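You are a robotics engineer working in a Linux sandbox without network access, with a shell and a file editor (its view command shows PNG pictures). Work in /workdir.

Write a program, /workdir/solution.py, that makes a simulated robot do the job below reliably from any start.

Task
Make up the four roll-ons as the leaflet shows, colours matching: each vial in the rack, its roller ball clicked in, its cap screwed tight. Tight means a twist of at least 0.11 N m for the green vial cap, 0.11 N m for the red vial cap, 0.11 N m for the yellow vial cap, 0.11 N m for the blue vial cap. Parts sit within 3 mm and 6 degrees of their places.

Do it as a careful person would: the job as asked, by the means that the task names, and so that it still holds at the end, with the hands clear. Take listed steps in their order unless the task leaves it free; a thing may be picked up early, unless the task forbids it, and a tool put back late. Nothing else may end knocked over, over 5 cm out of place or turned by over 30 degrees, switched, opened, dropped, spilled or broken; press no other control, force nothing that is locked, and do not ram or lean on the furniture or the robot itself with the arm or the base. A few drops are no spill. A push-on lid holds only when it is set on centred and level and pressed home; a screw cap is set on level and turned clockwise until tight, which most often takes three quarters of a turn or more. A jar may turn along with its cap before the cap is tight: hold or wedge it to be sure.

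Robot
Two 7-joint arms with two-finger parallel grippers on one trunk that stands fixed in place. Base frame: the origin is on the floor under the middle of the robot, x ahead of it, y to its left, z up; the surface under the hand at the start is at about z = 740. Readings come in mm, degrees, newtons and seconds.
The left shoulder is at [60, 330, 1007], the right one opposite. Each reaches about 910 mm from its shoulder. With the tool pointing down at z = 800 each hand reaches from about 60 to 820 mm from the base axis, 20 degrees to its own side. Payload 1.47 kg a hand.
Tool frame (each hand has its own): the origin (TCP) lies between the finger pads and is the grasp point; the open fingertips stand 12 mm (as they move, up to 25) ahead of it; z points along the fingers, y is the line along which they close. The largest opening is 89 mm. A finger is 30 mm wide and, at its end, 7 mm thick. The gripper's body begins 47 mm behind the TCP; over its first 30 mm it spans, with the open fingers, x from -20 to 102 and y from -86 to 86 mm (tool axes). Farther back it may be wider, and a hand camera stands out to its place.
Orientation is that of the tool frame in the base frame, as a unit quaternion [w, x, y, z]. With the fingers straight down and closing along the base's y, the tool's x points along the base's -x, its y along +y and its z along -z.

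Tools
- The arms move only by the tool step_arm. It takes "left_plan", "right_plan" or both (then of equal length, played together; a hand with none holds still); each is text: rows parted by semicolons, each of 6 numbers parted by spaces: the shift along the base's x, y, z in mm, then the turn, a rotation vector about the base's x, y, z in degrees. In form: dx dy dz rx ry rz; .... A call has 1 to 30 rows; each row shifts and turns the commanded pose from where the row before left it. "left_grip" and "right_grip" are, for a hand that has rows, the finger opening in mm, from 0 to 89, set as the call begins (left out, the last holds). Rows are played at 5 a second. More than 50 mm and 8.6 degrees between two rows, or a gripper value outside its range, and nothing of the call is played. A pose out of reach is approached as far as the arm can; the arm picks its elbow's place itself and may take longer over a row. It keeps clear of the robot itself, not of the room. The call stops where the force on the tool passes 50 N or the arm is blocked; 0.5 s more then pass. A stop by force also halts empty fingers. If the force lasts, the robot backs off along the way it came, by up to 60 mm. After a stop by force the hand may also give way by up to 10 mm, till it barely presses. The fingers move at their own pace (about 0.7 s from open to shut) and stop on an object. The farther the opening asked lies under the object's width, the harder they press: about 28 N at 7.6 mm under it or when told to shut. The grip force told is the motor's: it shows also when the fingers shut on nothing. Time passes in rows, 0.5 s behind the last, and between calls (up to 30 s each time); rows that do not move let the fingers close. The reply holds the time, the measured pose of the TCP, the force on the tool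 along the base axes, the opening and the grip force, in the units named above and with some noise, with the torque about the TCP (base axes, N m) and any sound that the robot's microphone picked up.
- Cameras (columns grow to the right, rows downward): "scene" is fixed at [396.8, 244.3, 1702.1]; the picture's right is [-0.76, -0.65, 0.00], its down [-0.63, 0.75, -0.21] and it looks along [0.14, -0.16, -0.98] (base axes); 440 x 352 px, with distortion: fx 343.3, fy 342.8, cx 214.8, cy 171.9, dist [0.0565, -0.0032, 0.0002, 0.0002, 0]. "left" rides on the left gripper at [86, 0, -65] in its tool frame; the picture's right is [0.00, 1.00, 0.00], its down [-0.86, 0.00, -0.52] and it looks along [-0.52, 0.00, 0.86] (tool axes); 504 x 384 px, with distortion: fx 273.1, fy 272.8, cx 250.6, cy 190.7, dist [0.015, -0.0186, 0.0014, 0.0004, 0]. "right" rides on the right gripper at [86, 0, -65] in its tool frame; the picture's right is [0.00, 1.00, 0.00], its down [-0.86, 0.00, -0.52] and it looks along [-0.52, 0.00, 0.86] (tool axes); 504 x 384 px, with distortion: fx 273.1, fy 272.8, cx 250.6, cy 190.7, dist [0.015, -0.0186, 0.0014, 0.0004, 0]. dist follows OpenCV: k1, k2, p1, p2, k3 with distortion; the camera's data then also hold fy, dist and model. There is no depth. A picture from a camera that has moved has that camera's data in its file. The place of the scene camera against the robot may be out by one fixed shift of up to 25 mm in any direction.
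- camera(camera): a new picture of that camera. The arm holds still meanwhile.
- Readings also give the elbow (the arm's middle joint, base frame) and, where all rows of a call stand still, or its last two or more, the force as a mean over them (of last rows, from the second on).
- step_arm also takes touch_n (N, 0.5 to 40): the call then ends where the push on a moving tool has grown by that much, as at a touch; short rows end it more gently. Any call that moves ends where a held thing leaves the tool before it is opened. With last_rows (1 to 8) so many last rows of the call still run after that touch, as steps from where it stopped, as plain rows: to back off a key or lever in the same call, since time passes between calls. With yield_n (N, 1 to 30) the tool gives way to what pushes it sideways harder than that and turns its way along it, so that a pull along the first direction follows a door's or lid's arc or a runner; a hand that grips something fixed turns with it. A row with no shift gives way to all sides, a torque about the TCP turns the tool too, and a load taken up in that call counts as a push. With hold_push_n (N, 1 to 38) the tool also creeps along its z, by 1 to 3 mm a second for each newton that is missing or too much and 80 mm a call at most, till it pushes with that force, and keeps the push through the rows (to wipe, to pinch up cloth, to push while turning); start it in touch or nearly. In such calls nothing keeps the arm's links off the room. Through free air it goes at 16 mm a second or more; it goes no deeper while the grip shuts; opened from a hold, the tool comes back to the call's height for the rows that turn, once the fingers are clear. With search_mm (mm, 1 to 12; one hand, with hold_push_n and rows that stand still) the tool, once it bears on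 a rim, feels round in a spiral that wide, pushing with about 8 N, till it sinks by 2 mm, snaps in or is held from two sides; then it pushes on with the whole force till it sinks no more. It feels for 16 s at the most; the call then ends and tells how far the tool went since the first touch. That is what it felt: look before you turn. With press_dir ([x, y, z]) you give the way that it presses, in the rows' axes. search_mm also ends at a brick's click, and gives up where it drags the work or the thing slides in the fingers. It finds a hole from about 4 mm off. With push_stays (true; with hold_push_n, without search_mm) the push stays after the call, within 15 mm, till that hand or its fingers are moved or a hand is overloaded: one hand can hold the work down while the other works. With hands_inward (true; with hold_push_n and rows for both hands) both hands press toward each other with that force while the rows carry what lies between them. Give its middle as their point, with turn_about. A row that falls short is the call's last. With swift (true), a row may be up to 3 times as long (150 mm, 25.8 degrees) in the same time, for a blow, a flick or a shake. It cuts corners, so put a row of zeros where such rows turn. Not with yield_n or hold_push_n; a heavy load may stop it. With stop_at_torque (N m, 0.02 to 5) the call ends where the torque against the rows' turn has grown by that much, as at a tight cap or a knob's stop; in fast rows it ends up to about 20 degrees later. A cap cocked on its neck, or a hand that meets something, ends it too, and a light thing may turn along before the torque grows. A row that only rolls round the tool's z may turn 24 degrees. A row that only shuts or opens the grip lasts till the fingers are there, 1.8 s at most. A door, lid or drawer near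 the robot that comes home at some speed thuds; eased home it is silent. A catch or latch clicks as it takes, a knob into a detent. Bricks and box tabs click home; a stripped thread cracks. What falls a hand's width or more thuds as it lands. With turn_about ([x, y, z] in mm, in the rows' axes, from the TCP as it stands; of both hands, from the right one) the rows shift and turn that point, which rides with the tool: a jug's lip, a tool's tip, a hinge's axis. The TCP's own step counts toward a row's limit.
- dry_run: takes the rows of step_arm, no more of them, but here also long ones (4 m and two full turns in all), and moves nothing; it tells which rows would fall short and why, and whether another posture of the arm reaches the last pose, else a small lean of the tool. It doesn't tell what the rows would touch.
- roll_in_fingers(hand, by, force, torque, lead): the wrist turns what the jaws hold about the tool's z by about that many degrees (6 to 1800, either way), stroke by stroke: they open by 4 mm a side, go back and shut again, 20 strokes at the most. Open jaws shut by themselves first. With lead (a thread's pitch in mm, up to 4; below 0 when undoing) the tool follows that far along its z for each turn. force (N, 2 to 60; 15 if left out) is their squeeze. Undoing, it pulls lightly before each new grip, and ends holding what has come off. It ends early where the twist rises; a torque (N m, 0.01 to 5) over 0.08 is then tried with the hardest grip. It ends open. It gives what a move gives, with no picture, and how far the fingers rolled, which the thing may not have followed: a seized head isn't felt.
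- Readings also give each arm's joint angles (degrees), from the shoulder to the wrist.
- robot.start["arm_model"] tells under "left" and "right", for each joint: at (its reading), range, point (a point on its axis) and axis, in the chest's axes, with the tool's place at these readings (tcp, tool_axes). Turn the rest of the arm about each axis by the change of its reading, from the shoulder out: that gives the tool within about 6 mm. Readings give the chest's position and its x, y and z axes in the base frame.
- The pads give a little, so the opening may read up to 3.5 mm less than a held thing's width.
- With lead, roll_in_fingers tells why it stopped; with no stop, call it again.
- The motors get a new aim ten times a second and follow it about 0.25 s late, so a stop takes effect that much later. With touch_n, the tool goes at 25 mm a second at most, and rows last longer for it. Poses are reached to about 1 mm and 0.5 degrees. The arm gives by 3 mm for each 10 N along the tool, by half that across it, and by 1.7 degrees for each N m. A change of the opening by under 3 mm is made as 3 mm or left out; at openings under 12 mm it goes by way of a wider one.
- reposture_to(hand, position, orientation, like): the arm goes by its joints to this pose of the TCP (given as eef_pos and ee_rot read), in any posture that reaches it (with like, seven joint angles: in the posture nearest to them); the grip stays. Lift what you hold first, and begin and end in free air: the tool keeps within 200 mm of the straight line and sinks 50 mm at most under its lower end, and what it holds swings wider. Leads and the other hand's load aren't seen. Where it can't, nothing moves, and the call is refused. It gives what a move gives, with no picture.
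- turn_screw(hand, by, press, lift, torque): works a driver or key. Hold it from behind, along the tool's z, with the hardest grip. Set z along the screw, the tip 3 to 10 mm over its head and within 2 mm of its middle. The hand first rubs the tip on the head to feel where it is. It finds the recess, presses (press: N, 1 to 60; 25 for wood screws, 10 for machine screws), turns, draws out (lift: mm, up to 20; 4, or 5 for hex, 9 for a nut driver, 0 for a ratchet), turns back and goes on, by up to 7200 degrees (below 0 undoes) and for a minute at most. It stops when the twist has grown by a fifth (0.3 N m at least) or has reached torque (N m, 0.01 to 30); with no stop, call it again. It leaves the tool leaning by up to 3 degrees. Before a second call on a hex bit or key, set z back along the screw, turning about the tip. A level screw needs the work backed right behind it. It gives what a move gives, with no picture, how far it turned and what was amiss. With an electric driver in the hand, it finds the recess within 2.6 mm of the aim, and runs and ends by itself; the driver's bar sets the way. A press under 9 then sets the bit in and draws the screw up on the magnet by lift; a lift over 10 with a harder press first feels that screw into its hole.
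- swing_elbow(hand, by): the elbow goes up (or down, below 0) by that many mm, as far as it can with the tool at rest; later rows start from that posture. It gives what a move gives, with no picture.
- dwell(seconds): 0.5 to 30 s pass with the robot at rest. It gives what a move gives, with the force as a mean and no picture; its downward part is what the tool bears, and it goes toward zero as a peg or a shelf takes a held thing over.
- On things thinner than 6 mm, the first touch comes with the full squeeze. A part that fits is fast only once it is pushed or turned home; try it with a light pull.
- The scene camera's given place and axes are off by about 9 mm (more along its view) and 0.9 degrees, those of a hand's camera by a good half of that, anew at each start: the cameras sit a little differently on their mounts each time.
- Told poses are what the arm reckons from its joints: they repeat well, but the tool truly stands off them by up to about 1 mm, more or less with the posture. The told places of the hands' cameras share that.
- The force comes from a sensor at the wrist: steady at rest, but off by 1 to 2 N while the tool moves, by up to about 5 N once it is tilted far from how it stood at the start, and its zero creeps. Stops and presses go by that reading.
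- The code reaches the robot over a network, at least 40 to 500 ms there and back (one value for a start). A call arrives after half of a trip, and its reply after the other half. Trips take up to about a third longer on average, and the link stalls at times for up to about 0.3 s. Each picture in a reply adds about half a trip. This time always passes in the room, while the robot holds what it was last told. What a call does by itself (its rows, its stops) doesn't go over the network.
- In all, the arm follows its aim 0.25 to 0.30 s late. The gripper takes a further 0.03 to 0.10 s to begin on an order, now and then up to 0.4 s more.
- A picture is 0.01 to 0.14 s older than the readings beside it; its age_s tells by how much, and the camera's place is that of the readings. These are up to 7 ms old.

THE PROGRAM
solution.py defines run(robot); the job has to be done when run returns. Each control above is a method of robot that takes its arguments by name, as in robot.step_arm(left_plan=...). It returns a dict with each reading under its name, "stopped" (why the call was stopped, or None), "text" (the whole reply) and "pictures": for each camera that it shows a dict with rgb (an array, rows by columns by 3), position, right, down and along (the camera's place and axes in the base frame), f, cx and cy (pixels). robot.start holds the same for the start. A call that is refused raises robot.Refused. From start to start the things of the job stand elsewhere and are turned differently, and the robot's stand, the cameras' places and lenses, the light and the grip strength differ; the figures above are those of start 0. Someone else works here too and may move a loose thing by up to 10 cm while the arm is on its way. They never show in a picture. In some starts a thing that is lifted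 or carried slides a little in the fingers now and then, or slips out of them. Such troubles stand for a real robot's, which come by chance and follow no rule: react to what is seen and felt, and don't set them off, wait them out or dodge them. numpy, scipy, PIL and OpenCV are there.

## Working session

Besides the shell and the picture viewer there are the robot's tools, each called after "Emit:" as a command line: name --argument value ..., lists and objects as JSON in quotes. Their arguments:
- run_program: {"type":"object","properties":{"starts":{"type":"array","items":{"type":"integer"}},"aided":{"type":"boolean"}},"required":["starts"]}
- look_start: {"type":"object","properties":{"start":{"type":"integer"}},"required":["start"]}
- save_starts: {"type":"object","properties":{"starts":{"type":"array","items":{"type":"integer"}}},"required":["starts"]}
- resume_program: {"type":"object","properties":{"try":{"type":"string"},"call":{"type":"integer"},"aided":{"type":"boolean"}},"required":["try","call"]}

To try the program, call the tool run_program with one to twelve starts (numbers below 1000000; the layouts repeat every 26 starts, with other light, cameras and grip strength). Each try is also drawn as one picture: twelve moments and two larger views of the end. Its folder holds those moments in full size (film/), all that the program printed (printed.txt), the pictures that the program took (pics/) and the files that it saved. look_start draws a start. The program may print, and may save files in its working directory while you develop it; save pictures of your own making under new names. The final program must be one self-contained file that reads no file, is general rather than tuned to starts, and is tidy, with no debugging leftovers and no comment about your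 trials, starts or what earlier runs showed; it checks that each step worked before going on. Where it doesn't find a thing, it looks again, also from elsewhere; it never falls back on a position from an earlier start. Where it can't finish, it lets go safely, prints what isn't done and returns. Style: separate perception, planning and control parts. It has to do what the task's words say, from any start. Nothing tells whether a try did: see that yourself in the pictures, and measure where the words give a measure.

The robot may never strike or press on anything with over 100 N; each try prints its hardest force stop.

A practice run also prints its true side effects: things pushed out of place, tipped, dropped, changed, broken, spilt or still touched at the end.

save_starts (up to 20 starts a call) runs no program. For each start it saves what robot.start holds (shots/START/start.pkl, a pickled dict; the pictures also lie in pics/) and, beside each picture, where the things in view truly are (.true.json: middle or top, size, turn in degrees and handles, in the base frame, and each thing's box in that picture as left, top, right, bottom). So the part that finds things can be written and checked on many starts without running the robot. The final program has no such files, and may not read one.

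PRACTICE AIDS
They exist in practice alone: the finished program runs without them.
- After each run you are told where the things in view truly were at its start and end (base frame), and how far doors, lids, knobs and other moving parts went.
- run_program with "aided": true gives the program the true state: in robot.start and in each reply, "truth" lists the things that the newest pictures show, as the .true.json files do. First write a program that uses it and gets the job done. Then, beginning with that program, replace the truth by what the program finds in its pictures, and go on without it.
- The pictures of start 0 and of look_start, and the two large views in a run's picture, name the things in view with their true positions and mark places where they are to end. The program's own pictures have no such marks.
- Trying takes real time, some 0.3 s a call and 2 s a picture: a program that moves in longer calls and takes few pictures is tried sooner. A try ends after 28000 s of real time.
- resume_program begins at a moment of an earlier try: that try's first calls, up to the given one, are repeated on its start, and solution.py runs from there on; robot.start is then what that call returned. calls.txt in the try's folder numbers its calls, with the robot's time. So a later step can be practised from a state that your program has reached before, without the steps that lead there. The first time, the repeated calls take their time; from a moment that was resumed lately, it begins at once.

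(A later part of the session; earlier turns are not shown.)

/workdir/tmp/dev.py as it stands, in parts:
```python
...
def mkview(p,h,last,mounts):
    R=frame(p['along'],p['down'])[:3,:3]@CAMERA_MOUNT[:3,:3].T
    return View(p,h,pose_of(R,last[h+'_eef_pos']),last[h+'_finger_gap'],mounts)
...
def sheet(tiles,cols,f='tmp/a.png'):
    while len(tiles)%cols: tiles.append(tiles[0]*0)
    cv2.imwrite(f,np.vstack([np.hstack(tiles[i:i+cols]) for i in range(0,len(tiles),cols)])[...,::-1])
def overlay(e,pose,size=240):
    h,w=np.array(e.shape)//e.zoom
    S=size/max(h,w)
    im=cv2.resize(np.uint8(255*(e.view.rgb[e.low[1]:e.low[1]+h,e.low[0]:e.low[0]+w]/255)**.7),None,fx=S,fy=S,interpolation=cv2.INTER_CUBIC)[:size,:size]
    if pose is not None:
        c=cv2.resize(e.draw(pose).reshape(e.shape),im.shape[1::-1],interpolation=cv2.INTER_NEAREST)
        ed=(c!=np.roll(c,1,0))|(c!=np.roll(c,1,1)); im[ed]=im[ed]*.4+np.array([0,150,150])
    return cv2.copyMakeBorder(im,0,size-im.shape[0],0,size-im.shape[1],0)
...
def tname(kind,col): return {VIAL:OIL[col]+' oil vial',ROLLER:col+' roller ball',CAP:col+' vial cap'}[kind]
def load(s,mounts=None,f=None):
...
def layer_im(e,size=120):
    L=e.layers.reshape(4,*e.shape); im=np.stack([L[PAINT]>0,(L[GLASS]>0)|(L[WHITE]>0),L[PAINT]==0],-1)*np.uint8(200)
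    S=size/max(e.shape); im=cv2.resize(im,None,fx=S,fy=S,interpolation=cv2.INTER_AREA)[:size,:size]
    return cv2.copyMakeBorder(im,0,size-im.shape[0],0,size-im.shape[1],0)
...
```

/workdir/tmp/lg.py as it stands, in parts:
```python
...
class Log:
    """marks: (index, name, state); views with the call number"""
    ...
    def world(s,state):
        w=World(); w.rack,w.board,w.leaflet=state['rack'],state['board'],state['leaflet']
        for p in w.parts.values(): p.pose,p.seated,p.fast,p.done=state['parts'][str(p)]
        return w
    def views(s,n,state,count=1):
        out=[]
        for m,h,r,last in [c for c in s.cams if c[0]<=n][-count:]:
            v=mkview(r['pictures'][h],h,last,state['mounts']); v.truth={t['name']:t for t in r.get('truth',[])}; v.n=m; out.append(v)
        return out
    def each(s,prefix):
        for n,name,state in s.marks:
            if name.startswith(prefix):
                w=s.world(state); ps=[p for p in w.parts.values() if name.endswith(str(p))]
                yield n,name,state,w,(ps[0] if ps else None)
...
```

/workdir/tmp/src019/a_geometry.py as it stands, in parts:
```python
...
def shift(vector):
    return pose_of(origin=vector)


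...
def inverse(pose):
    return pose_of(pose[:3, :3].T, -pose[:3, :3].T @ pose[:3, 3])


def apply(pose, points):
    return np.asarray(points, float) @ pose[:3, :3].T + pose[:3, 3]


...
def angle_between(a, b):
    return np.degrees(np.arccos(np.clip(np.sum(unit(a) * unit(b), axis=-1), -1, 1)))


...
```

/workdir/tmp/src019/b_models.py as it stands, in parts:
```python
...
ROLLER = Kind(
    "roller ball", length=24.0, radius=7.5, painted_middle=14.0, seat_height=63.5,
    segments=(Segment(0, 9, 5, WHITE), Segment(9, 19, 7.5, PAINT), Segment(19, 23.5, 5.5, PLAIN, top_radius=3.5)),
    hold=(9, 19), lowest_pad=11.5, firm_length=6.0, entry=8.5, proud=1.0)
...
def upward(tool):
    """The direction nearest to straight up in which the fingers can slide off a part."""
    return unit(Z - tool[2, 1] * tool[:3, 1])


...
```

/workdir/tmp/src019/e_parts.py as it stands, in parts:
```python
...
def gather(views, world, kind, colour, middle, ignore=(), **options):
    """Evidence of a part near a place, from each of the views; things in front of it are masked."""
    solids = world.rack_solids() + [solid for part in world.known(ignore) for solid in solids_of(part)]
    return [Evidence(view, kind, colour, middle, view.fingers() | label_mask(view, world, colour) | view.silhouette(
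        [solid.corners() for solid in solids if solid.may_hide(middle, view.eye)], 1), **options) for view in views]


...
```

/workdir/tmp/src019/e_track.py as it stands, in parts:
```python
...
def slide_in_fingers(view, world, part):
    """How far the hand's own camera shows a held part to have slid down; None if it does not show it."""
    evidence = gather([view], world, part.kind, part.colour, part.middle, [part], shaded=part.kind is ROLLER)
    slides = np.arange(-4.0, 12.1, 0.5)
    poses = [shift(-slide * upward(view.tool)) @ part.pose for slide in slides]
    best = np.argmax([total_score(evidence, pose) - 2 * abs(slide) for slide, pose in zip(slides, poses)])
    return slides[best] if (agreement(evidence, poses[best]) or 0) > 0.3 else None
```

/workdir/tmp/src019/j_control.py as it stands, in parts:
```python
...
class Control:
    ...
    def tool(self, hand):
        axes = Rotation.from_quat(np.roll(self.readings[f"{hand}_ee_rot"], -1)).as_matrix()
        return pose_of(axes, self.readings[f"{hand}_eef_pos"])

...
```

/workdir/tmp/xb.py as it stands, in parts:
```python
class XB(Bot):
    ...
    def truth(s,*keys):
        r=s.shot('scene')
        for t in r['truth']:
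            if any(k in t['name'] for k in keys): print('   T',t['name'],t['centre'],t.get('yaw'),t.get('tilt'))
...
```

```bash
cd /workdir && cat tmp/dev.py
```

```text
import sys,pickle,json,glob,time,os
os.chdir('/workdir')
exec(''.join(open(f).read() for f in sorted(glob.glob('src/*.py'))))
np.set_printoptions(precision=1,suppress=True,linewidth=200)
def mkview(p,h,last,mounts):
    R=frame(p['along'],p['down'])[:3,:3]@CAMERA_MOUNT[:3,:3].T
    return View(p,h,pose_of(R,last[h+'_eef_pos']),last[h+'_finger_gap'],mounts)
def truth_of(s):
    t={}
    for c in ['scene','left','right']:
        for th in json.load(open(f'shots/{s}/pics/000_{c}.true.json'))['things']: t[th['name']]=th
    return t
def sheet(tiles,cols,f='tmp/a.png'):
    while len(tiles)%cols: tiles.append(tiles[0]*0)
    cv2.imwrite(f,np.vstack([np.hstack(tiles[i:i+cols]) for i in range(0,len(tiles),cols)])[...,::-1])
def overlay(e,pose,size=240):
    h,w=np.array(e.shape)//e.zoom
    S=size/max(h,w)
    im=cv2.resize(np.uint8(255*(e.view.rgb[e.low[1]:e.low[1]+h,e.low[0]:e.low[0]+w]/255)**.7),None,fx=S,fy=S,interpolation=cv2.INTER_CUBIC)[:size,:size]
    if pose is not None:
        c=cv2.resize(e.draw(pose).reshape(e.shape),im.shape[1::-1],interpolation=cv2.INTER_NEAREST)
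        ed=(c!=np.roll(c,1,0))|(c!=np.roll(c,1,1)); im[ed]=im[ed]*.4+np.array([0,150,150])
    return cv2.copyMakeBorder(im,0,size-im.shape[0],0,size-im.shape[1],0)
def desc(P): return None if P is None else '(%.1f %.1f %.1f) y%.1f t%.1f'%(*P[:3,3],heading_of(P[:3,0]),angle_between(P[:3,2],Z))
OIL=dict(zip(COLOURS,['rosemary','hibiscus','argan','mint']))
def tname(kind,col): return {VIAL:OIL[col]+' oil vial',ROLLER:col+' roller ball',CAP:col+' vial cap'}[kind]
def load(s,mounts=None,f=None):
    st,log=pickle.load(open(f or f'data/{s}.pkl','rb'))
    mounts=mounts or {h:CAMERA_MOUNT for h in HANDS}
    views=[mkview(st['pictures'][h],h,st,mounts) for h in HANDS]; last=st; mark=None
    for v in views: v.mark='start'
    T={t['name']:t for t in st.get('truth',[])}
    for n,k,r in log:
        if n=='mark': mark=k['part']
        elif n=='camera':
            h=k['camera']; v=mkview(r['pictures'][h],h,last,mounts); v.mark=mark; v.truth=r.get('truth'); views.append(v)
            T.update({t['name']:t for t in r.get('truth',[])})
        elif 'refused' not in r: last=r
    return st,views,mounts,T
def draw_borders(v,things,S=1.0,crop=None):
    im=cv2.resize(np.uint8(255*(v.rgb/255)**.7),None,fx=S,fy=S,interpolation=cv2.INTER_CUBIC)
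    for pose,borders in things:
        for b in borders:
            for p in (v.project(apply(pose,b.points))+.5)*S-.5: cv2.circle(im,np.int32(p*16),12,(0,255,255),-1,cv2.LINE_AA,4)
    return im
def loadcal(s):
    mounts,rack,board,leaf=pickle.load(open('tmp/cal.pkl','rb'))[s]
    st,views,mounts,T=load(s,mounts); w=World(); w.rack,w.board,w.leaflet=rack,board,leaf
    return st,views,w,T
def crop(v,p,mm=24,size=96):
    c=v.project(p); k=size/(2*mm*v.scale_at(p))
    M=np.array([[k,0,size/2-k*c[0]],[0,k,size/2-k*c[1]]])
    return np.uint8(255*(np.clip(cv2.warpAffine(v.rgb,M,(size,size),flags=cv2.INTER_CUBIC),0,255)/255)**.7)

def true_pose(kind,t):
    assert t['tilt']<3
    return shift(np.array(t['centre'])-kind.length/2*Z)@turn(t['yaw']*Z)
def layer_im(e,size=120):
    L=e.layers.reshape(4,*e.shape); im=np.stack([L[PAINT]>0,(L[GLASS]>0)|(L[WHITE]>0),L[PAINT]==0],-1)*np.uint8(200)
    S=size/max(e.shape); im=cv2.resize(im,None,fx=S,fy=S,interpolation=cv2.INTER_AREA)[:size,:size]
    return cv2.copyMakeBorder(im,0,size-im.shape[0],0,size-im.shape[1],0)
def aligned(v,kind,pose,size=48):
    a,b=v.project(apply(pose,[(0,0,0),(0,0,kind.length)])); c=(a+b)/2; u=unit(b-a); k=size/(1.35*kind.length*v.scale_at(pose[:3,3]))
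    R=k*np.array([[-u[1],u[0]],[-u[0],-u[1]]]); M=np.c_[R,size/2-R@c]
    im=np.clip(cv2.warpAffine(v.rgb,M,(size,size),flags=cv2.INTER_CUBIC),0,255); return np.uint8(255*(im/255)**.65)
def loaddet(s):
    st,views,w,T=loadcal(s); D=pickle.load(open(f'tmp/det{s%2}.pkl','rb'))[s]
    for p in w.parts.values(): p.pose=D[str(p)]
    return st,views,w,T
```

```bash
cd /workdir && cat src/e_parts.py
```

```text
# ======================================================================================
# Perception: the parts, by fitting their shapes to pictures
# ======================================================================================

def paleness(colours, ground):
    """How much colours stand out, as white plastic does, from the green board or the orange table."""
    red, green, blue = np.moveaxis(np.log(colours / ground), -1, 0)
    return 0.5 * np.maximum(green, 0) + 2 * np.maximum(red - green, 0) + 1.5 * np.maximum(blue - green, 0)


class Evidence:
    """How much each pixel around a part speaks for each of its looks, in one view."""

    def __init__(self, view, kind, colour, middle, hidden, slack=8.0, shaded=False):
        self.view, self.kind, self.camera = view, kind, view.camera
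        outlines = [segment.outline() for segment in kind.segments]
        self.corners, self.breaks = np.vstack(outlines), np.cumsum([len(o) for o in outlines])[:-1]
        scale = view.scale_at(middle)
        reach = (0.75 * kind.length + slack) * scale + 4
        pixel = view.project(middle)
        self.low = np.clip(pixel - reach, 0, view.size - 4).astype(int)
        high = np.maximum(np.clip(pixel + reach, 0, view.size).astype(int), self.low + 4)
        window = np.s_[self.low[1]:high[1], self.low[0]:high[0]]
        rgb, masks = view.rgb[window], {name: mask[window] for name, mask in view.masks.items()}

        paint, looks = matte(rgb, masks[colour]), {segment.look for segment in kind.segments}
        self.hidden = hidden | (view.painted & ~view.masks[colour])
        layers = np.zeros((4,) + paint.shape, np.float32)
        if GLASS in looks:
            drops = cv2.morphologyEx(np.uint8(masks[colour]), cv2.MORPH_CLOSE, disc(5 * scale))
            paint = np.maximum(paint, cv2.erode(drops, disc(1)))        # a vial's label has white drops
            glass = matte(rgb, cv2.medianBlur(np.uint8(masks["glass"] | masks["dark"]), 3))
            layers[GLASS] = 0.7 * (2 * glass * (1 - paint) - 1)
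        if shaded:      # between the fingers, paint may look black
            value = blur(rgb, 0.7).min(axis=2)
            paint = np.maximum(paint, ramp(value / np.percentile(value, 95), 0.55, 0.4))
        layers[PAINT] = 2 * paint - 1
        if WHITE in looks:
            pale = paleness(blur(rgb, 0.7) + 6, np.median(rgb, axis=(0, 1)) + 6)
            layers[WHITE] = 0.4 * (2 * ramp(pale, 0.05, 0.35) * (1 - paint) - 1)
        self.zoom = max(1, int(95 / reach + 0.5))
        layers = [cv2.resize(layer, None, fx=self.zoom, fy=self.zoom) for layer in layers * ~self.hidden[window]]
        self.shape, self.layers = layers[0].shape, np.reshape(layers, (4, -1))
        self.index = np.arange(layers[0].size, dtype=np.int32)
        self.scale = self.zoom * scale

    def draw(self, pose):
        """The looks that the part would show at a pose, pixel by pixel."""
        pixels = self.view.project(apply(pose, self.corners), self.camera)
        pixels = (pixels - self.low + 0.5) * self.zoom - 0.5
        eye = (self.camera[:3, 3] - pose[:3, 3]) @ pose[:3, 2]
        pieces = sorted(zip(self.kind.segments, np.split(pixels, self.breaks)),
                        key=lambda piece: -max(piece[0].low - eye, eye - piece[0].high))
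        canvas = np.zeros(self.shape, np.uint8)
        for segment, corners in pieces:
            corners = corners - 0.5 * unit(corners - corners.mean(axis=0))      # the fill includes its boundary
            cv2.fillConvexPoly(canvas, cv2.convexHull(np.int32(corners * 16)), segment.look, shift=4)
        return canvas.ravel()

    def score(self, pose):
        """The area, in square mm, that agrees with the pose, less the area that does not."""
        votes = self.layers.ravel()[self.draw(pose) * np.int32(self.index.size) + self.index]
        return float(votes.sum()) / self.scale ** 2

    def paint_areas(self, pose):
        """Areas of paint: that should be in plain view, that is confirmed, that spills over the outline."""
        looks, votes = self.draw(pose), self.layers[PAINT]
        away = cv2.distanceTransform(np.uint8(looks == PLAIN).reshape(self.shape), cv2.DIST_L2, 3).ravel() / self.scale
        return np.array([np.sum(votes[looks == PAINT] != 0), np.sum(votes[looks == PAINT] > 0),
                         np.sum(votes[(away > 1) & (away < 6)] > 0)]) / self.scale ** 2


def label_mask(view, world, colour):
    label = apply(world.rack, LABELS[COLOURS.index(colour)].points)
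    return view.silhouette([label], 3)


def gather(views, world, kind, colour, middle, ignore=(), **options):
    """Evidence of a part near a place, from each of the views; things in front of it are masked."""
    solids = world.rack_solids() + [solid for part in world.known(ignore) for solid in solids_of(part)]
    return [Evidence(view, kind, colour, middle, view.fingers() | label_mask(view, world, colour) | view.silhouette(
        [solid.corners() for solid in solids if solid.may_hide(middle, view.eye)], 1), **options) for view in views]


def total_score(evidence, pose):
    return sum(piece.score(pose) for piece in evidence)


def agreement(evidence, pose):
    """How well, from 0 to 1, the paint in the views matches a pose; None if too little of it shows."""
    expected, confirmed, spilt = np.sum([piece.paint_areas(pose) for piece in evidence], axis=0)
    return confirmed / (expected + spilt) if expected > 0.25 * evidence[0].kind.painted_area else None


def fit(evidence, pose, shifts, turns, pivot=None, rounds=2, stiffness=0.0):
    """The best pose near a given one; the shifts and turns (base axes) are the search's first steps."""
    moves = np.array([np.append(v, (0, 0, 0)) for v in shifts] + [np.append((0, 0, 0), v) for v in turns])
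    pivot = apply(pose, evidence[0].kind.painted_middle * Z) if pivot is None else pivot

    def moved(values):
        change = values @ moves
        return shift(change[:3]) @ turn(change[3:], pivot) @ pose

    def loss(values):
        return stiffness * np.linalg.norm(values) - total_score(evidence, moved(values))

    best = np.zeros(len(moves))
    for step in (1.0, 0.4, 0.2)[:rounds]:
        best = minimize(loss, best, method="Nelder-Mead", options={
            "initial_simplex": np.vstack([best, best + step * np.eye(len(moves))]),
            "xatol": 0.04, "fatol": 0.5, "maxfev": 45 * len(moves)}).x
    return moved(best)


def fit_freely(evidence, pose, rounds=2):
    kind = evidence[0].kind
    return fit(evidence, pose, 2.5 * np.eye(3), 10 * pose[:3, :3].T[:3 if kind.square else 2], rounds=rounds)


def at_rest(kind, pose, world):
    """The nearest pose in which a part stands or lies flat on the board or table."""
    axis, middle = pose[:3, 2], apply(pose, kind.painted_middle * Z)
    standing = abs(axis[2]) > 0.7
    axes = frame(Z * axis[2], pose[:3, 1]) if standing else frame(axis * (1, 1, 0), Z)
    height = kind.radius
    if standing:
        height = kind.painted_middle if axis[2] > 0 else kind.length - kind.painted_middle
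    return shift(np.append(middle[:2], world.ground(middle) + height)) @ axes @ shift(-kind.painted_middle * Z)


def fit_loose(evidence, pose, world):
    """A loose part's pose: flat on the ground, unless it shows clearly that it leans on something."""
    kind = evidence[0].kind
    free = fit_freely(evidence, pose)
    flat = at_rest(kind, free, world)
    flat = fit(evidence, flat, [1.5 * X, 1.5 * Y], [6 * Z] * int(kind.square or abs(flat[2, 2]) < 0.5))
    allowance = 14 * kind.length ** 0.5 / 5 * len(evidence)
    return flat if total_score(evidence, flat) > total_score(evidence, free) - allowance else free


def reverse(kind, pose):
    return pose @ turn(180 * Y, kind.painted_middle * Z)


def brightness(piece, points):
    """The brightness at those of some points that are in plain view."""
    pixels = piece.view.project(points)
    pixels = pixels[piece.view.contains(pixels) & ~look_up(piece.hidden, pixels)]
    return sample(piece.view.rgb, pixels) + 6


def plug_cue(piece, pose):
    """Above zero where a roller's long white plug stands out at its lower end, not at its upper one."""
    middle = apply(pose, ROLLER.painted_middle * Z)
    sight = unit(piece.view.eye - middle)
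    side = unit(np.cross(sight, pose[:3, 2]))
    down = np.cross(sight, side)

    def standing_out(way):
        patches = [brightness(piece, [middle + (out + a) * way + (across + b) * side for a in (-0.7, 0.7) for b in (-1, 1)])
                   for out, across in ((11.8, 0), (11.8, -8), (11.8, 8), (18, 0))]
        if min(map(len, patches)) < 4:
            return np.nan
        plug, *around = [patch.mean(axis=0) for patch in patches]
        return min(np.mean(sorted(paleness(plug, np.array(around)))[:2]), 0.5)

    return float(np.nan_to_num(standing_out(down) - standing_out(-down)) * ramp(abs(sight @ pose[:3, 2]), 0.85, 0.6))


def bore_cue(piece, pose):
    """Above zero where a cap shows its dark bore at its lower end, or a closed upper end."""
    sight = unit(piece.view.eye - apply(pose, CAP.painted_middle * Z)) @ pose[:3, :3]
    end = pose if sight[2] < 0 else reverse(CAP, pose)
    side = unit(np.cross(piece.view.eye - end[:3, 3], end[:3, 2]))
    inner = [(x, y, 0) for x in (-4, 0, 4) for y in (-4, 0, 4)]
    bore = brightness(piece, apply(end, inner)).sum(axis=1)
    rim = brightness(piece, end[:3, 3] + np.outer((-10.5, -10, 10, 10.5), side)).sum(axis=1)
    if len(bore) < 6 or len(rim) < 2:
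        return 0.0
    darkness = np.log(np.mean(rim) / np.median(bore)) - 0.17
    return float(-np.sign(sight[2]) * np.clip(darkness, -0.25, 0.25) * ramp(abs(sight[2]), 0.2, 0.5) * 2)


def direction_cue(evidence, pose):
    """How strongly the views say that a part's ends are the right way round (above zero) or not."""
    kind = evidence[0].kind
    if kind is VIAL:
        turned = fit(evidence, reverse(kind, pose), [2 * pose[:3, 2]], [], rounds=1)
        return (total_score(evidence, pose) - total_score(evidence, turned)) / 150
    return sum((plug_cue if kind is ROLLER else bore_cue)(piece, pose) for piece in evidence)


def refine(evidence, pose, world):
    """A loose part's pose near a guess, the right way round, and how sure that way round is."""
    pose = fit_loose(evidence, pose, world)
    if direction_cue(evidence, pose) < 0:
        pose = fit_loose(evidence, reverse(evidence[0].kind, pose), world)
    return pose, direction_cue(evidence, pose)


def paint_spots(views, world, colour):
    """Places near the table where the lines of sight to patches of one paint meet, the surest first."""
    sights = [(number, view.eye, ray) for number, view in enumerate(views)
              for ray in view.rays(view.blobs(colour, 10, ~label_mask(view, world, colour))) if ray[2] < -0.2]
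    if not sights:
        return []
    owners, eyes, rays = map(np.array, zip(*sights))
    heights = np.arange(TABLE_Z + 5, TABLE_Z + 260, 3.0)[:, None, None]
    points = (eyes + rays * (heights - eyes[:, 2:]) / rays[:, 2:]).reshape(-1, 3)
    printed = np.abs(apply(inverse(world.leaflet @ LEAFLET_FACE), points)[:, 2]) < 7
    kept = printed | world.may_hold_a_part(points)
    points, printed = points[kept], printed[kept]
    offsets = points[:, None] - eyes
    nearness = np.exp((np.sum(offsets * rays, axis=2) ** 2 - np.sum(offsets ** 2, axis=2)) / 90)
    denials = np.zeros(len(points))
    for view in views:
        pixels = view.project(points)
        covered = view.fingers() | view.silhouette([s.corners() for s in world.rack_solids()]) | view.masks["glass"]
        bare = ~cv2.dilate(np.uint8(covered | view.painted), disc(3)).astype(bool)
        denials += look_up(bare, pixels) * view.contains(pixels) * ((points - view.eye) @ view.camera[:3, 2] > 40)
    spots = []
    while len(points) and len(spots) < 6:
        support = sum(nearness[:, owners == number].max(axis=1) for number in set(owners)) - denials
        best = support.argmax()
        if support[best] < 1.4:
            break
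        if not printed[best]:
            spots.append(points[best])
        nearness[:, nearness[best] > 0.2] = 0       # each line of sight tells of one thing only
    return spots


def telling_views(views, world, point, count=4):
    """The nearest views that have a point in plain sight, from differing directions."""
    solids, chosen = world.rack_solids(), []
    views = [view for view in views for pixel in [view.project(point)]
             if view.contains(pixel, 8) and (point - view.eye) @ view.camera[:3, 2] > 60 and not look_up(
                 view.fingers(4) | view.silhouette([s.corners() for s in solids if s.may_hide(point, view.eye)]), pixel)]
    while views and len(chosen) < count:
        def worth(view):
            apart = min([angle_between(view.eye - point, other.eye - point) for other in chosen] + [40])
            return (apart + 10) / distance(view.eye, point)
        chosen.append(max(views, key=worth))
        views.remove(chosen[-1])
    return chosen


def identify(views, world, colour, spot, kinds):
    """The part of these kinds that best explains a spot of paint, or None."""
    views, guesses = telling_views(views, world, spot), []
    if len(views) < 2:
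        return None
    axes = [Z, -Z] + [level(heading) + rise * Z for rise, step in ((0, 30), (1, 60), (-1, 60))
                      for heading in range(0, 360, step)]
    for kind in kinds:
        evidence = gather(views, world, kind, colour, spot, slack=12)
        poses = [frame(axis, Z if abs(axis[2]) < 0.9 or axis @ axis > 1.5 else X, spot) @ turn(spin * Z)
                 @ shift(-kind.painted_middle * Z) for axis in axes for spin in (0, 30, 60)[:1 + 2 * kind.square]]
        pose = max(poses, key=lambda guess: total_score(evidence, guess))
        if (agreement(evidence, pose) or 0) > 0.25:
            pose = fit_freely(evidence, pose, 1)
            guesses.append((total_score(evidence, pose), evidence, pose))
    if not guesses:
        return None
    _, evidence, pose = max(guesses, key=lambda guess: guess[0])
    pose = refine(evidence, pose, world)[0]
    return Part(evidence[0].kind, colour, pose) if (agreement(evidence, pose) or 0) > 0.5 else None


def detect(views, world):
    """Enters into the world those parts, of unknown place so far, that the views show."""
    for colour in COLOURS:
        missing = [kind for kind in KINDS if world.parts[kind, colour].pose is None]
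        for spot in paint_spots(views, world, colour) if missing else []:
            taken = [solid for part in world.known() if part.colour == colour for solid in solids_of(part)]
            if missing and clearance(taken, spot[None], 0) > 4:
                part = identify(views, world, colour, spot, KINDS)
                if part is not None and part.kind in missing:
                    world.parts[part.kind, colour].pose = part.pose
                    missing.remove(part.kind)
```

```bash
cd /workdir && cat src/c_vision.py && cat > tmp/q.py <<'E'
exec(open('tmp/lg.py').read())
import sys
out=[]
for s in range(12):
    L=Log(f'019_start{s}')
    for n,name,state,w,p in L.each('slide_in'):
        v=L.views(n,state)[0]; t=v.truth.get(tname(p.kind,p.colour))
        if t is None: print(s,n,p,'no truth'); continue
        err=apply(inverse(v.tool),np.array(t['centre'],float))-apply(inverse(v.tool),p.middle)
        r=slide_in_fingers(v,w,p)
        true=-(np.array(t['centre'])-p.middle)@upward(v.tool)
        out.append((s,n,str(p),r,true,err,v,w,p))
        if r is None or abs(r-true)>1.8 or abs(true)>2: print(s,n,p,'est',r,'true %.1f'%true,'err in tool',err.round(1),'tilt %.0f'%angle_between(v.tool[:3,2],-Z),'gap',v.gap if hasattr(v,'gap') else '')
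print(len(out))
pickle.dump([(s,n,nm,r,true,err) for s,n,nm,r,true,err,*_ in out],open('tmp/slides.pkl','wb'))
E
python3 tmp/q.py
```

```text
# ======================================================================================
# Perception: pictures
# ======================================================================================

def blur(image, sigma):
    return cv2.GaussianBlur(image, (0, 0), sigma)


def disc(radius):
    return cv2.getStructuringElement(cv2.MORPH_ELLIPSE, (2 * int(radius) + 1,) * 2)


def sample(image, pixels):
    """Bilinear values of an image at (column, row) places; channels, if any, come last."""
    where = [pixels[..., 1], pixels[..., 0]]
    if image.ndim == 2:
        return map_coordinates(image, where, order=1, mode="nearest")
    return np.stack([sample(image[..., c], pixels) for c in range(image.shape[2])], axis=-1)


def classify(rgb):
    """Masks of the four paints, of amber glass and of dark things."""
    hue, saturation, value = cv2.split(cv2.cvtColor(blur(rgb, 0.6) / 255, cv2.COLOR_RGB2HSV))
    hue = (hue + 60) % 360 - 60

    def band(low, high, least_saturation, least_value=0.08):
        return (hue > low) & (hue < high) & (saturation > least_saturation) & (value > least_value)

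    return {"green": band(76, 130, 0.36), "red": band(-20, 13, 0.52),
            "yellow": band(31, 52, 0.68, 0.12), "blue": band(190, 245, 0.22),
            "glass": band(13, 27, 0.55, 0.04), "dark": (value < 0.2) & (saturation < 0.6)}


def matte(rgb, mask):
    """A mask with its boundary made exact, by unmixing the colours on its two sides."""
    square = np.ones((3, 3), np.uint8)
    mask = mask.astype(np.uint8)
    inside = np.maximum(cv2.erode(mask, square), 0.02 * mask).astype(np.float32)
    outside = 1 - cv2.dilate(mask, square).astype(np.float32)
    front, back = (blur(rgb * w[..., None], 1.3) / (blur(w, 1.3)[..., None] + 1e-6)
                   for w in (inside, outside))
    contrast = front - back
    share = np.sum((rgb - back) * contrast, axis=2) / (np.sum(contrast ** 2, axis=2) + 1e-3)
    return np.where(inside == 1, 1, np.where(outside == 1, 0, np.clip(share, 0, 1)))


class View:
    """A hand camera's picture, with the tool's pose and opening when it was taken."""

    def __init__(self, picture, hand, tool, gap, mounts):
        self.rgb = picture["rgb"].astype(np.float32)
        self.size = np.array(self.rgb.shape[1::-1])
        self.focal = np.array([picture["f"], picture.get("fy", picture["f"])])
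        self.centre = np.array([picture["cx"], picture["cy"]])
        self.distortion = np.array(picture.get("dist", np.zeros(5)), float)
        self.hand, self.tool, self.gap, self.mounts = hand, tool, gap, mounts
        self.masks = classify(self.rgb)
        self.painted = np.any([self.masks[colour] for colour in COLOURS], axis=0)

    @property
    def camera(self):
        return self.tool @ self.mounts[self.hand]

    @property
    def eye(self):
        return self.camera[:3, 3]

    def project(self, points, camera=None):
        camera = self.camera if camera is None else camera
        local = (np.asarray(points, float) - camera[:3, 3]) @ camera[:3, :3]
        xy = np.clip(local[..., :2] / np.maximum(local[..., 2:], 1.0), -1.6, 1.6)
        x, y = xy[..., 0], xy[..., 1]
        k1, k2, p1, p2, k3 = self.distortion
        r2 = x * x + y * y
        bent = xy * (1 + r2 * (k1 + r2 * (k2 + r2 * k3)))[..., None]
        bent[..., 0] += 2 * p1 * x * y + p2 * (r2 + 2 * x * x)
        bent[..., 1] += 2 * p2 * x * y + p1 * (r2 + 2 * y * y)
        return bent * self.focal + self.centre

    def rays(self, pixels):
        plain = (np.asarray(pixels, float).reshape(-1, 1, 2) - self.centre) / self.focal
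        xy = cv2.undistortPoints(plain, np.eye(3), self.distortion)[:, 0] if len(plain) else np.zeros((0, 2))
        return unit(np.column_stack([xy, np.ones(len(xy))]) @ self.camera[:3, :3].T)

    def on_plane(self, pixels, height):
        rays = self.rays(pixels)
        return self.eye + rays * ((height - self.eye[2]) / np.minimum(rays[:, 2:], -1e-3))

    def blobs(self, colour, least_area, within=True):
        """The middle pixel of each patch of one paint."""
        mask = cv2.morphologyEx(np.uint8(self.masks[colour] & within), cv2.MORPH_CLOSE, np.ones((3, 3)))
        _, _, stats, middles = cv2.connectedComponentsWithStats(mask)
        return middles[1:][stats[1:, cv2.CC_STAT_AREA] >= least_area]

    def tone(self, name):
        """A picture that is high on the named surface and low on what surrounds it."""
        if name in COLOURS:
            return blur(np.float32(cv2.morphologyEx(
                np.uint8(self.masks[name]), cv2.MORPH_CLOSE, np.ones((3, 3)))), 1.0)
        red, green, blue = cv2.split(np.log(blur(self.rgb, 1.0) + 4))
        return 5 * (green - red) if name == "board" else 3 * (blue - red)

    def scale_at(self, point):
        """Pixels for each mm at a point."""
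        return self.focal[0] / max((point - self.eye) @ self.camera[:3, 2], 1.0)

    def contains(self, pixels, border=3):
        return np.all((pixels > border) & (pixels < self.size - 1 - border), axis=-1)

    def silhouette(self, solids, grow=0):
        """Mask of convex solids, each given by its corners."""
        mask = np.zeros(self.rgb.shape[:2], np.uint8)
        for corners in solids:
            if np.min((corners - self.eye) @ self.camera[:3, 2]) > 5:
                hull = cv2.convexHull(np.int32(self.project(corners) * 16))
                cv2.fillConvexPoly(mask, hull, 1, shift=4)
        return cv2.dilate(mask, np.ones((2 * grow + 1,) * 2, np.uint8)).astype(bool)

    def fingers(self, grow=2):
        """Mask of the hand's own fingers."""
        blocks = ((16, 0, 7.5, 0, 42), (11, 0, 14, 8, 42), (15, 0, 24, 38, 62))
        return self.silhouette([
            apply(self.tool, list(itertools.product(
                (-half, half), side * (self.gap / 2 + np.array([inner, outer])),
                fingertip(self.gap) - np.array([front, back]))))
            for side in (-1, 1) for half, inner, outer, front, back in blocks], grow)
0 95 red vial est 2.5 true 3.4 err in tool [0.8 0.1 3.4] tilt 1 gap 24.1
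0 257 yellow roller ball est 1.5 true -0.9 err in tool [ 0.9 -1.   0.7] tilt 90 gap 14.5
0 577 blue cap est 6.0 true 0.6 err in tool [1.1 0.3 0.6] tilt 0 gap 23.8
0 581 blue cap est 4.5 true -1.5 err in tool [ 1.4  0.2 -6.6] tilt 90 gap 23.8
1 246 yellow roller ball est 1.0 true -1.8 err in tool [ 1.8 -0.1 -0.4] tilt 90 gap 14.3
1 306 green roller ball est 1.0 true -1.0 err in tool [ 1.  -0.7 -0.5] tilt 90 gap 14.8
2 121 yellow vial est 4.0 true 1.4 err in tool [-1.3  0.   0.4] tilt 82 gap 24.1
2 282 blue roller ball est 3.0 true -1.1 err in tool [ 1.1 -1.2 -0.8] tilt 90 gap 14.7
2 320 red roller ball est 3.0 true -0.6 err in tool [ 0.6 -0.6 -0.4] tilt 90 gap 14.7
2 400 blue roller ball est 1.5 true -0.7 err in tool [ 0.7 -0.9 -0.5] tilt 90 gap 14.7
2 648 green cap est 0.0 true -2.1 err in tool [2.  0.7 0.7] tilt 90 gap 23.4
3 211 red roller ball est 2.0 true -0.6 err in tool [0.6 0.2 1.7] tilt 89 gap 14.3
3 329 green roller ball est 1.5 true -2.0 err in tool [2.  0.8 0.2] tilt 90 gap 14.7
3 537 blue cap est 1.5 true -0.5 err in tool [ 3.6 -0.3 -0.5] tilt 0 gap 23.5
3 541 blue cap est -1.5 true -3.3 err in tool [3.3 0.1 0.6] tilt 91 gap 23.5
4 58 green vial est 0.5 true -1.4 err in tool [ 0.1 -0.5 -1.4] tilt 3 gap 24.0
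4 258 yellow roller ball est 0.0 true -1.9 err in tool [1.9 0.7 0.7] tilt 91 gap 14.8
5 608 blue cap est 4.5 true 0.1 err in tool [1.  0.1 0.1] tilt 0 gap 23.8
5 612 blue cap est 2.5 true -1.2 err in tool [ 1.2 -0.  -4.4] tilt 90 gap 23.8
6 181 green vial est 1.5 true -1.8 err in tool [2.  0.9 0.6] tilt 81 gap 24.0
6 215 blue vial est -3.5 true -0.6 err in tool [ 1.6 -0.2 -1.1] tilt 16 gap 24.0
6 223 blue vial est None true -1.8 err in tool [ 1.3 -0.5 -1.9] tilt 73 gap 24.0
6 252 blue vial est -2.5 true 0.9 err in tool [ 2.1 -0.6  0.3] tilt 16 gap 24.0
6 257 blue vial est None true -1.1 err in tool [ 1.1 -0.  -0.1] tilt 75 gap 24.0
6 288 blue vial est -2.5 true 0.5 err in tool [ 1.4 -0.   0.2] tilt 16 gap 24.0
6 292 blue vial est None true -1.2 err in tool [1.3 0.3 0.1] tilt 75 gap 24.0
6 324 blue vial est -3.5 true 0.5 err in tool [1.7 0.1 0.1] tilt 16 gap 24.0
6 328 blue vial est None true -0.9 err in tool [ 0.7  0.7 -0.7] tilt 75 gap 24.0
6 359 blue vial est -3.0 true 1.4 err in tool [3.  0.3 0.6] tilt 16 gap 24.0
6 363 blue vial est None true -1.8 err in tool [ 1.9 -0.2  0.1] tilt 75 gap 24.0
6 392 blue vial est -4.0 true 0.4 err in tool [ 1.4 -0.2  0. ] tilt 16 gap 24.0
6 396 blue vial est None true -0.9 err in tool [1.  0.1 0.3] tilt 74 gap 24.0
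6 427 blue vial est -4.0 true 0.0 err in tool [ 1.5  0.4 -0.4] tilt 16 gap 24.0
6 431 blue vial est None true -0.8 err in tool [ 0.7  0.6 -0.6] tilt 74 gap 24.0
6 469 green roller ball est -1.5 true -2.9 err in tool [2.9 0.1 1.8] tilt 91 gap 14.4
6 632 red cap est 0.0 true -2.1 err in tool [2.2 0.3 1.1] tilt 89 gap 23.7
7 122 yellow vial est 1.0 true 3.1 err in tool [0.2 0.2 3.1] tilt 0 gap 24.1
7 182 green roller ball est 1.5 true -0.7 err in tool [ 0.7 -1.7 -1.2] tilt 91 gap 14.5
7 251 yellow roller ball est 2.0 true -0.9 err in tool [0.8 0.2 0.3] tilt 97 gap 14.5
7 290 blue roller ball est 2.0 true -0.5 err in tool [ 0.5  0.  -0.3] tilt 89 gap 14.9
8 239 red vial est 12.0 true 25.4 err in tool [ 0.6  0.4 25.4] tilt 1 gap 24.0
8 269 blue vial est -3.0 true 0.0 err in tool [0.7 0.3 0. ] tilt 0 gap 24.0
8 275 blue vial est -1.5 true 0.3 err in tool [0.4 0.1 0.3] tilt 1 gap 24.0
8 305 red vial est -2.0 true 0.5 err in tool [0.9 0.1 0.5] tilt 0 gap 24.0
8 308 red vial est -1.5 true 0.4 err in tool [ 0.3 -0.3  0.4] tilt 1 gap 24.0
8 350 red roller ball est 0.0 true 2.4 err in tool [ 0.4 -0.5  2.4] tilt 12 gap 14.8
8 407 yellow roller ball est -2.0 true 0.3 err in tool [ 0.6 -0.6  0.3] tilt 0 gap 14.8
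8 413 yellow roller ball est 4.0 true -1.4 err in tool [ 1.4  0.6 -1.3] tilt 91 gap 14.4
8 569 blue roller ball est 5.0 true 1.5 err in tool [-1.5 -0.3 -0.7] tilt 90 gap 14.4
8 626 red roller ball est 3.5 true 0.2 err in tool [-0.2 -0.4  0.8] tilt 90 gap 14.4
8 669 blue roller ball est -2.5 true -0.3 err in tool [ 0.3  0.4 -0.3] tilt 0 gap 14.4
8 673 blue roller ball est 3.5 true -0.8 err in tool [ 0.8  0.3 -0.4] tilt 90 gap 14.4
8 728 red roller ball est -2.0 true 0.5 err in tool [1.5 0.2 0.5] tilt 0 gap 14.4
8 732 red roller ball est 2.0 true -1.2 err in tool [1.2 0.9 0.2] tilt 92 gap 14.4
8 778 blue roller ball est 1.5 true -0.9 err in tool [ 0.9 -0.   0.6] tilt 89 gap 14.4
8 830 red roller ball est 2.5 true -0.8 err in tool [ 0.8 -0.4 -0.3] tilt 90 gap 14.8
8 896 red roller ball est 2.0 true -1.3 err in tool [ 1.3  0.2 -0.1] tilt 89 gap 14.8
8 1009 yellow cap est 1.0 true -1.6 err in tool [1.6 0.8 0.7] tilt 92 gap 24.0
8 1100 blue cap est 1.0 true 2.8 err in tool [ 0.1 -0.3  2.8] tilt 20 gap 23.6
9 95 red vial est None true -0.7 err in tool [ 0.6  0.2 -0.8] tilt 82 gap 24.0
9 196 red vial est None true -0.9 err in tool [ 0.9 -0.4  0.5] tilt 82 gap 24.0
9 235 red vial est None true -0.7 err in tool [ 0.7 -0.8 -0.1] tilt 82 gap 24.0
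9 278 red vial est None true -1.6 err in tool [ 1.7 -0.6  0.8] tilt 83 gap 24.0
9 320 red vial est None true -1.7 err in tool [ 2.2 -0.1  3.9] tilt 83 gap 24.0
9 357 red vial est None true -1.8 err in tool [ 1.8 -0.5 -0.3] tilt 82 gap 24.0
9 394 red vial est None true -0.3 err in tool [ 0.4 -0.2  0.5] tilt 82 gap 24.0
9 453 green roller ball est 6.0 true 0.6 err in tool [ 2.4 -0.5  0.6] tilt 10 gap 14.8
9 510 blue roller ball est 4.5 true 0.3 err in tool [0.1 0.5 0.3] tilt 8 gap 14.4
10 90 red vial est -2.0 true 0.2 err in tool [1.  0.6 0.2] tilt 0 gap 23.9
10 93 red vial est 2.0 true 2.6 err in tool [-0.1 -0.8  2.6] tilt 2 gap 23.9
10 128 yellow vial est 2.0 true 2.9 err in tool [ 0.4 -0.7  2.9] tilt 2 gap 23.9
10 162 blue vial est 0.5 true 2.1 err in tool [-1.3  0.4  1.9] tilt 14 gap 23.9
10 214 red roller ball est 1.0 true -1.3 err in tool [ 1.3  0.2 -0.1] tilt 90 gap 14.8
10 331 green roller ball est -2.5 true -0.3 err in tool [ 0.2 -0.1 -0.4] tilt 82 gap 14.4
10 415 red cap est 11.0 true 0.2 err in tool [-0.4  0.3  0.2] tilt 8 gap 23.9
11 58 green vial est 12.0 true 17.9 err in tool [ 0.7  0.  17.9] tilt 0 gap 24.1
11 188 green vial est 3.5 true 4.6 err in tool [ 0.7 -0.2  4.6] tilt 1 gap 24.1
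11 268 yellow roller ball est 2.5 true -1.2 err in tool [ 1.2 -0.2  0.2] tilt 89 gap 15.0
11 310 blue roller ball est 2.0 true -0.6 err in tool [0.6 0.3 0.2] tilt 89 gap 14.3
11 344 green roller ball est 1.5 true -0.6 err in tool [0.6 0.1 0.3] tilt 90 gap 15.0
11 432 yellow roller ball est 2.0 true -0.4 err in tool [ 0.4 -0.6  0.1] tilt 89 gap 15.0
11 612 blue cap est None true -32.1 err in tool [ -6.3   0.6 -32.1] tilt 0 gap 22.4
11 702 blue cap est 12.0 true 0.7 err in tool [2.  0.3 0.7] tilt 0 gap 24.1
337
```

```bash
cd /workdir && cat > tmp/held.py <<'E'
exec(open('tmp/lg.py').read())
# cache of in-hand views
out=[]
for s in range(12):
    L=Log(f'019_start{s}')
    for n,name,state,w,p in L.each('slide_in'):
        m,h,r,last=[c for c in L.cams if c[0]<=n][-1]
        t={t['name']:t for t in r.get('truth',[])}.get(tname(p.kind,p.colour))
        out.append(dict(s=s,n=n,part=str(p),state=state,pic=r['pictures'][h],h=h,last={k:last[k] for k in (h+'_eef_pos',h+'_finger_gap')},t=t))
pickle.dump(out,open('tmp/held.pkl','wb'))
E
python3 tmp/held.py; cat > tmp/hl.py <<'E'
exec(open('/workdir/tmp/lg.py').read())
H=pickle.load(open('tmp/held.pkl','rb'))
def case(c):
    w=Log.world(None,c['state']); p=[p for p in w.parts.values() if str(p)==c['part']][0]
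    v=mkview(c['pic'],c['h'],c['last'],c['state']['mounts'])
    true=None if c['t'] is None else shift(np.array(c['t']['centre'])-p.middle)@p.pose
    return v,w,p,true
def find(s,n): return [c for c in H if (c['s'],c['n'])==(s,n)][0]
E
cat > tmp/q.py <<'E'
exec(open('tmp/hl.py').read())
tiles=[]
for s,n in [(0,577),(5,608),(5,612),(10,415),(11,702),(6,215),(6,223),(9,95),(2,282),(8,413),(8,569),(8,626),(9,453),(9,510),(8,669),(8,239)]:
    v,w,p,true=case(find(s,n))
    e=gather([v],w,p.kind,p.colour,p.middle,[p],shaded=p.kind is ROLLER)[0]
    a=overlay(e,true,200); cv2.putText(a,f'{s}/{n}',(2,12),0,.45,(255,255,255)); tiles+=[a,layer_im(e,200)]
sheet(tiles,8)
E
python3 tmp/q.py
```

```text
(no output)
```

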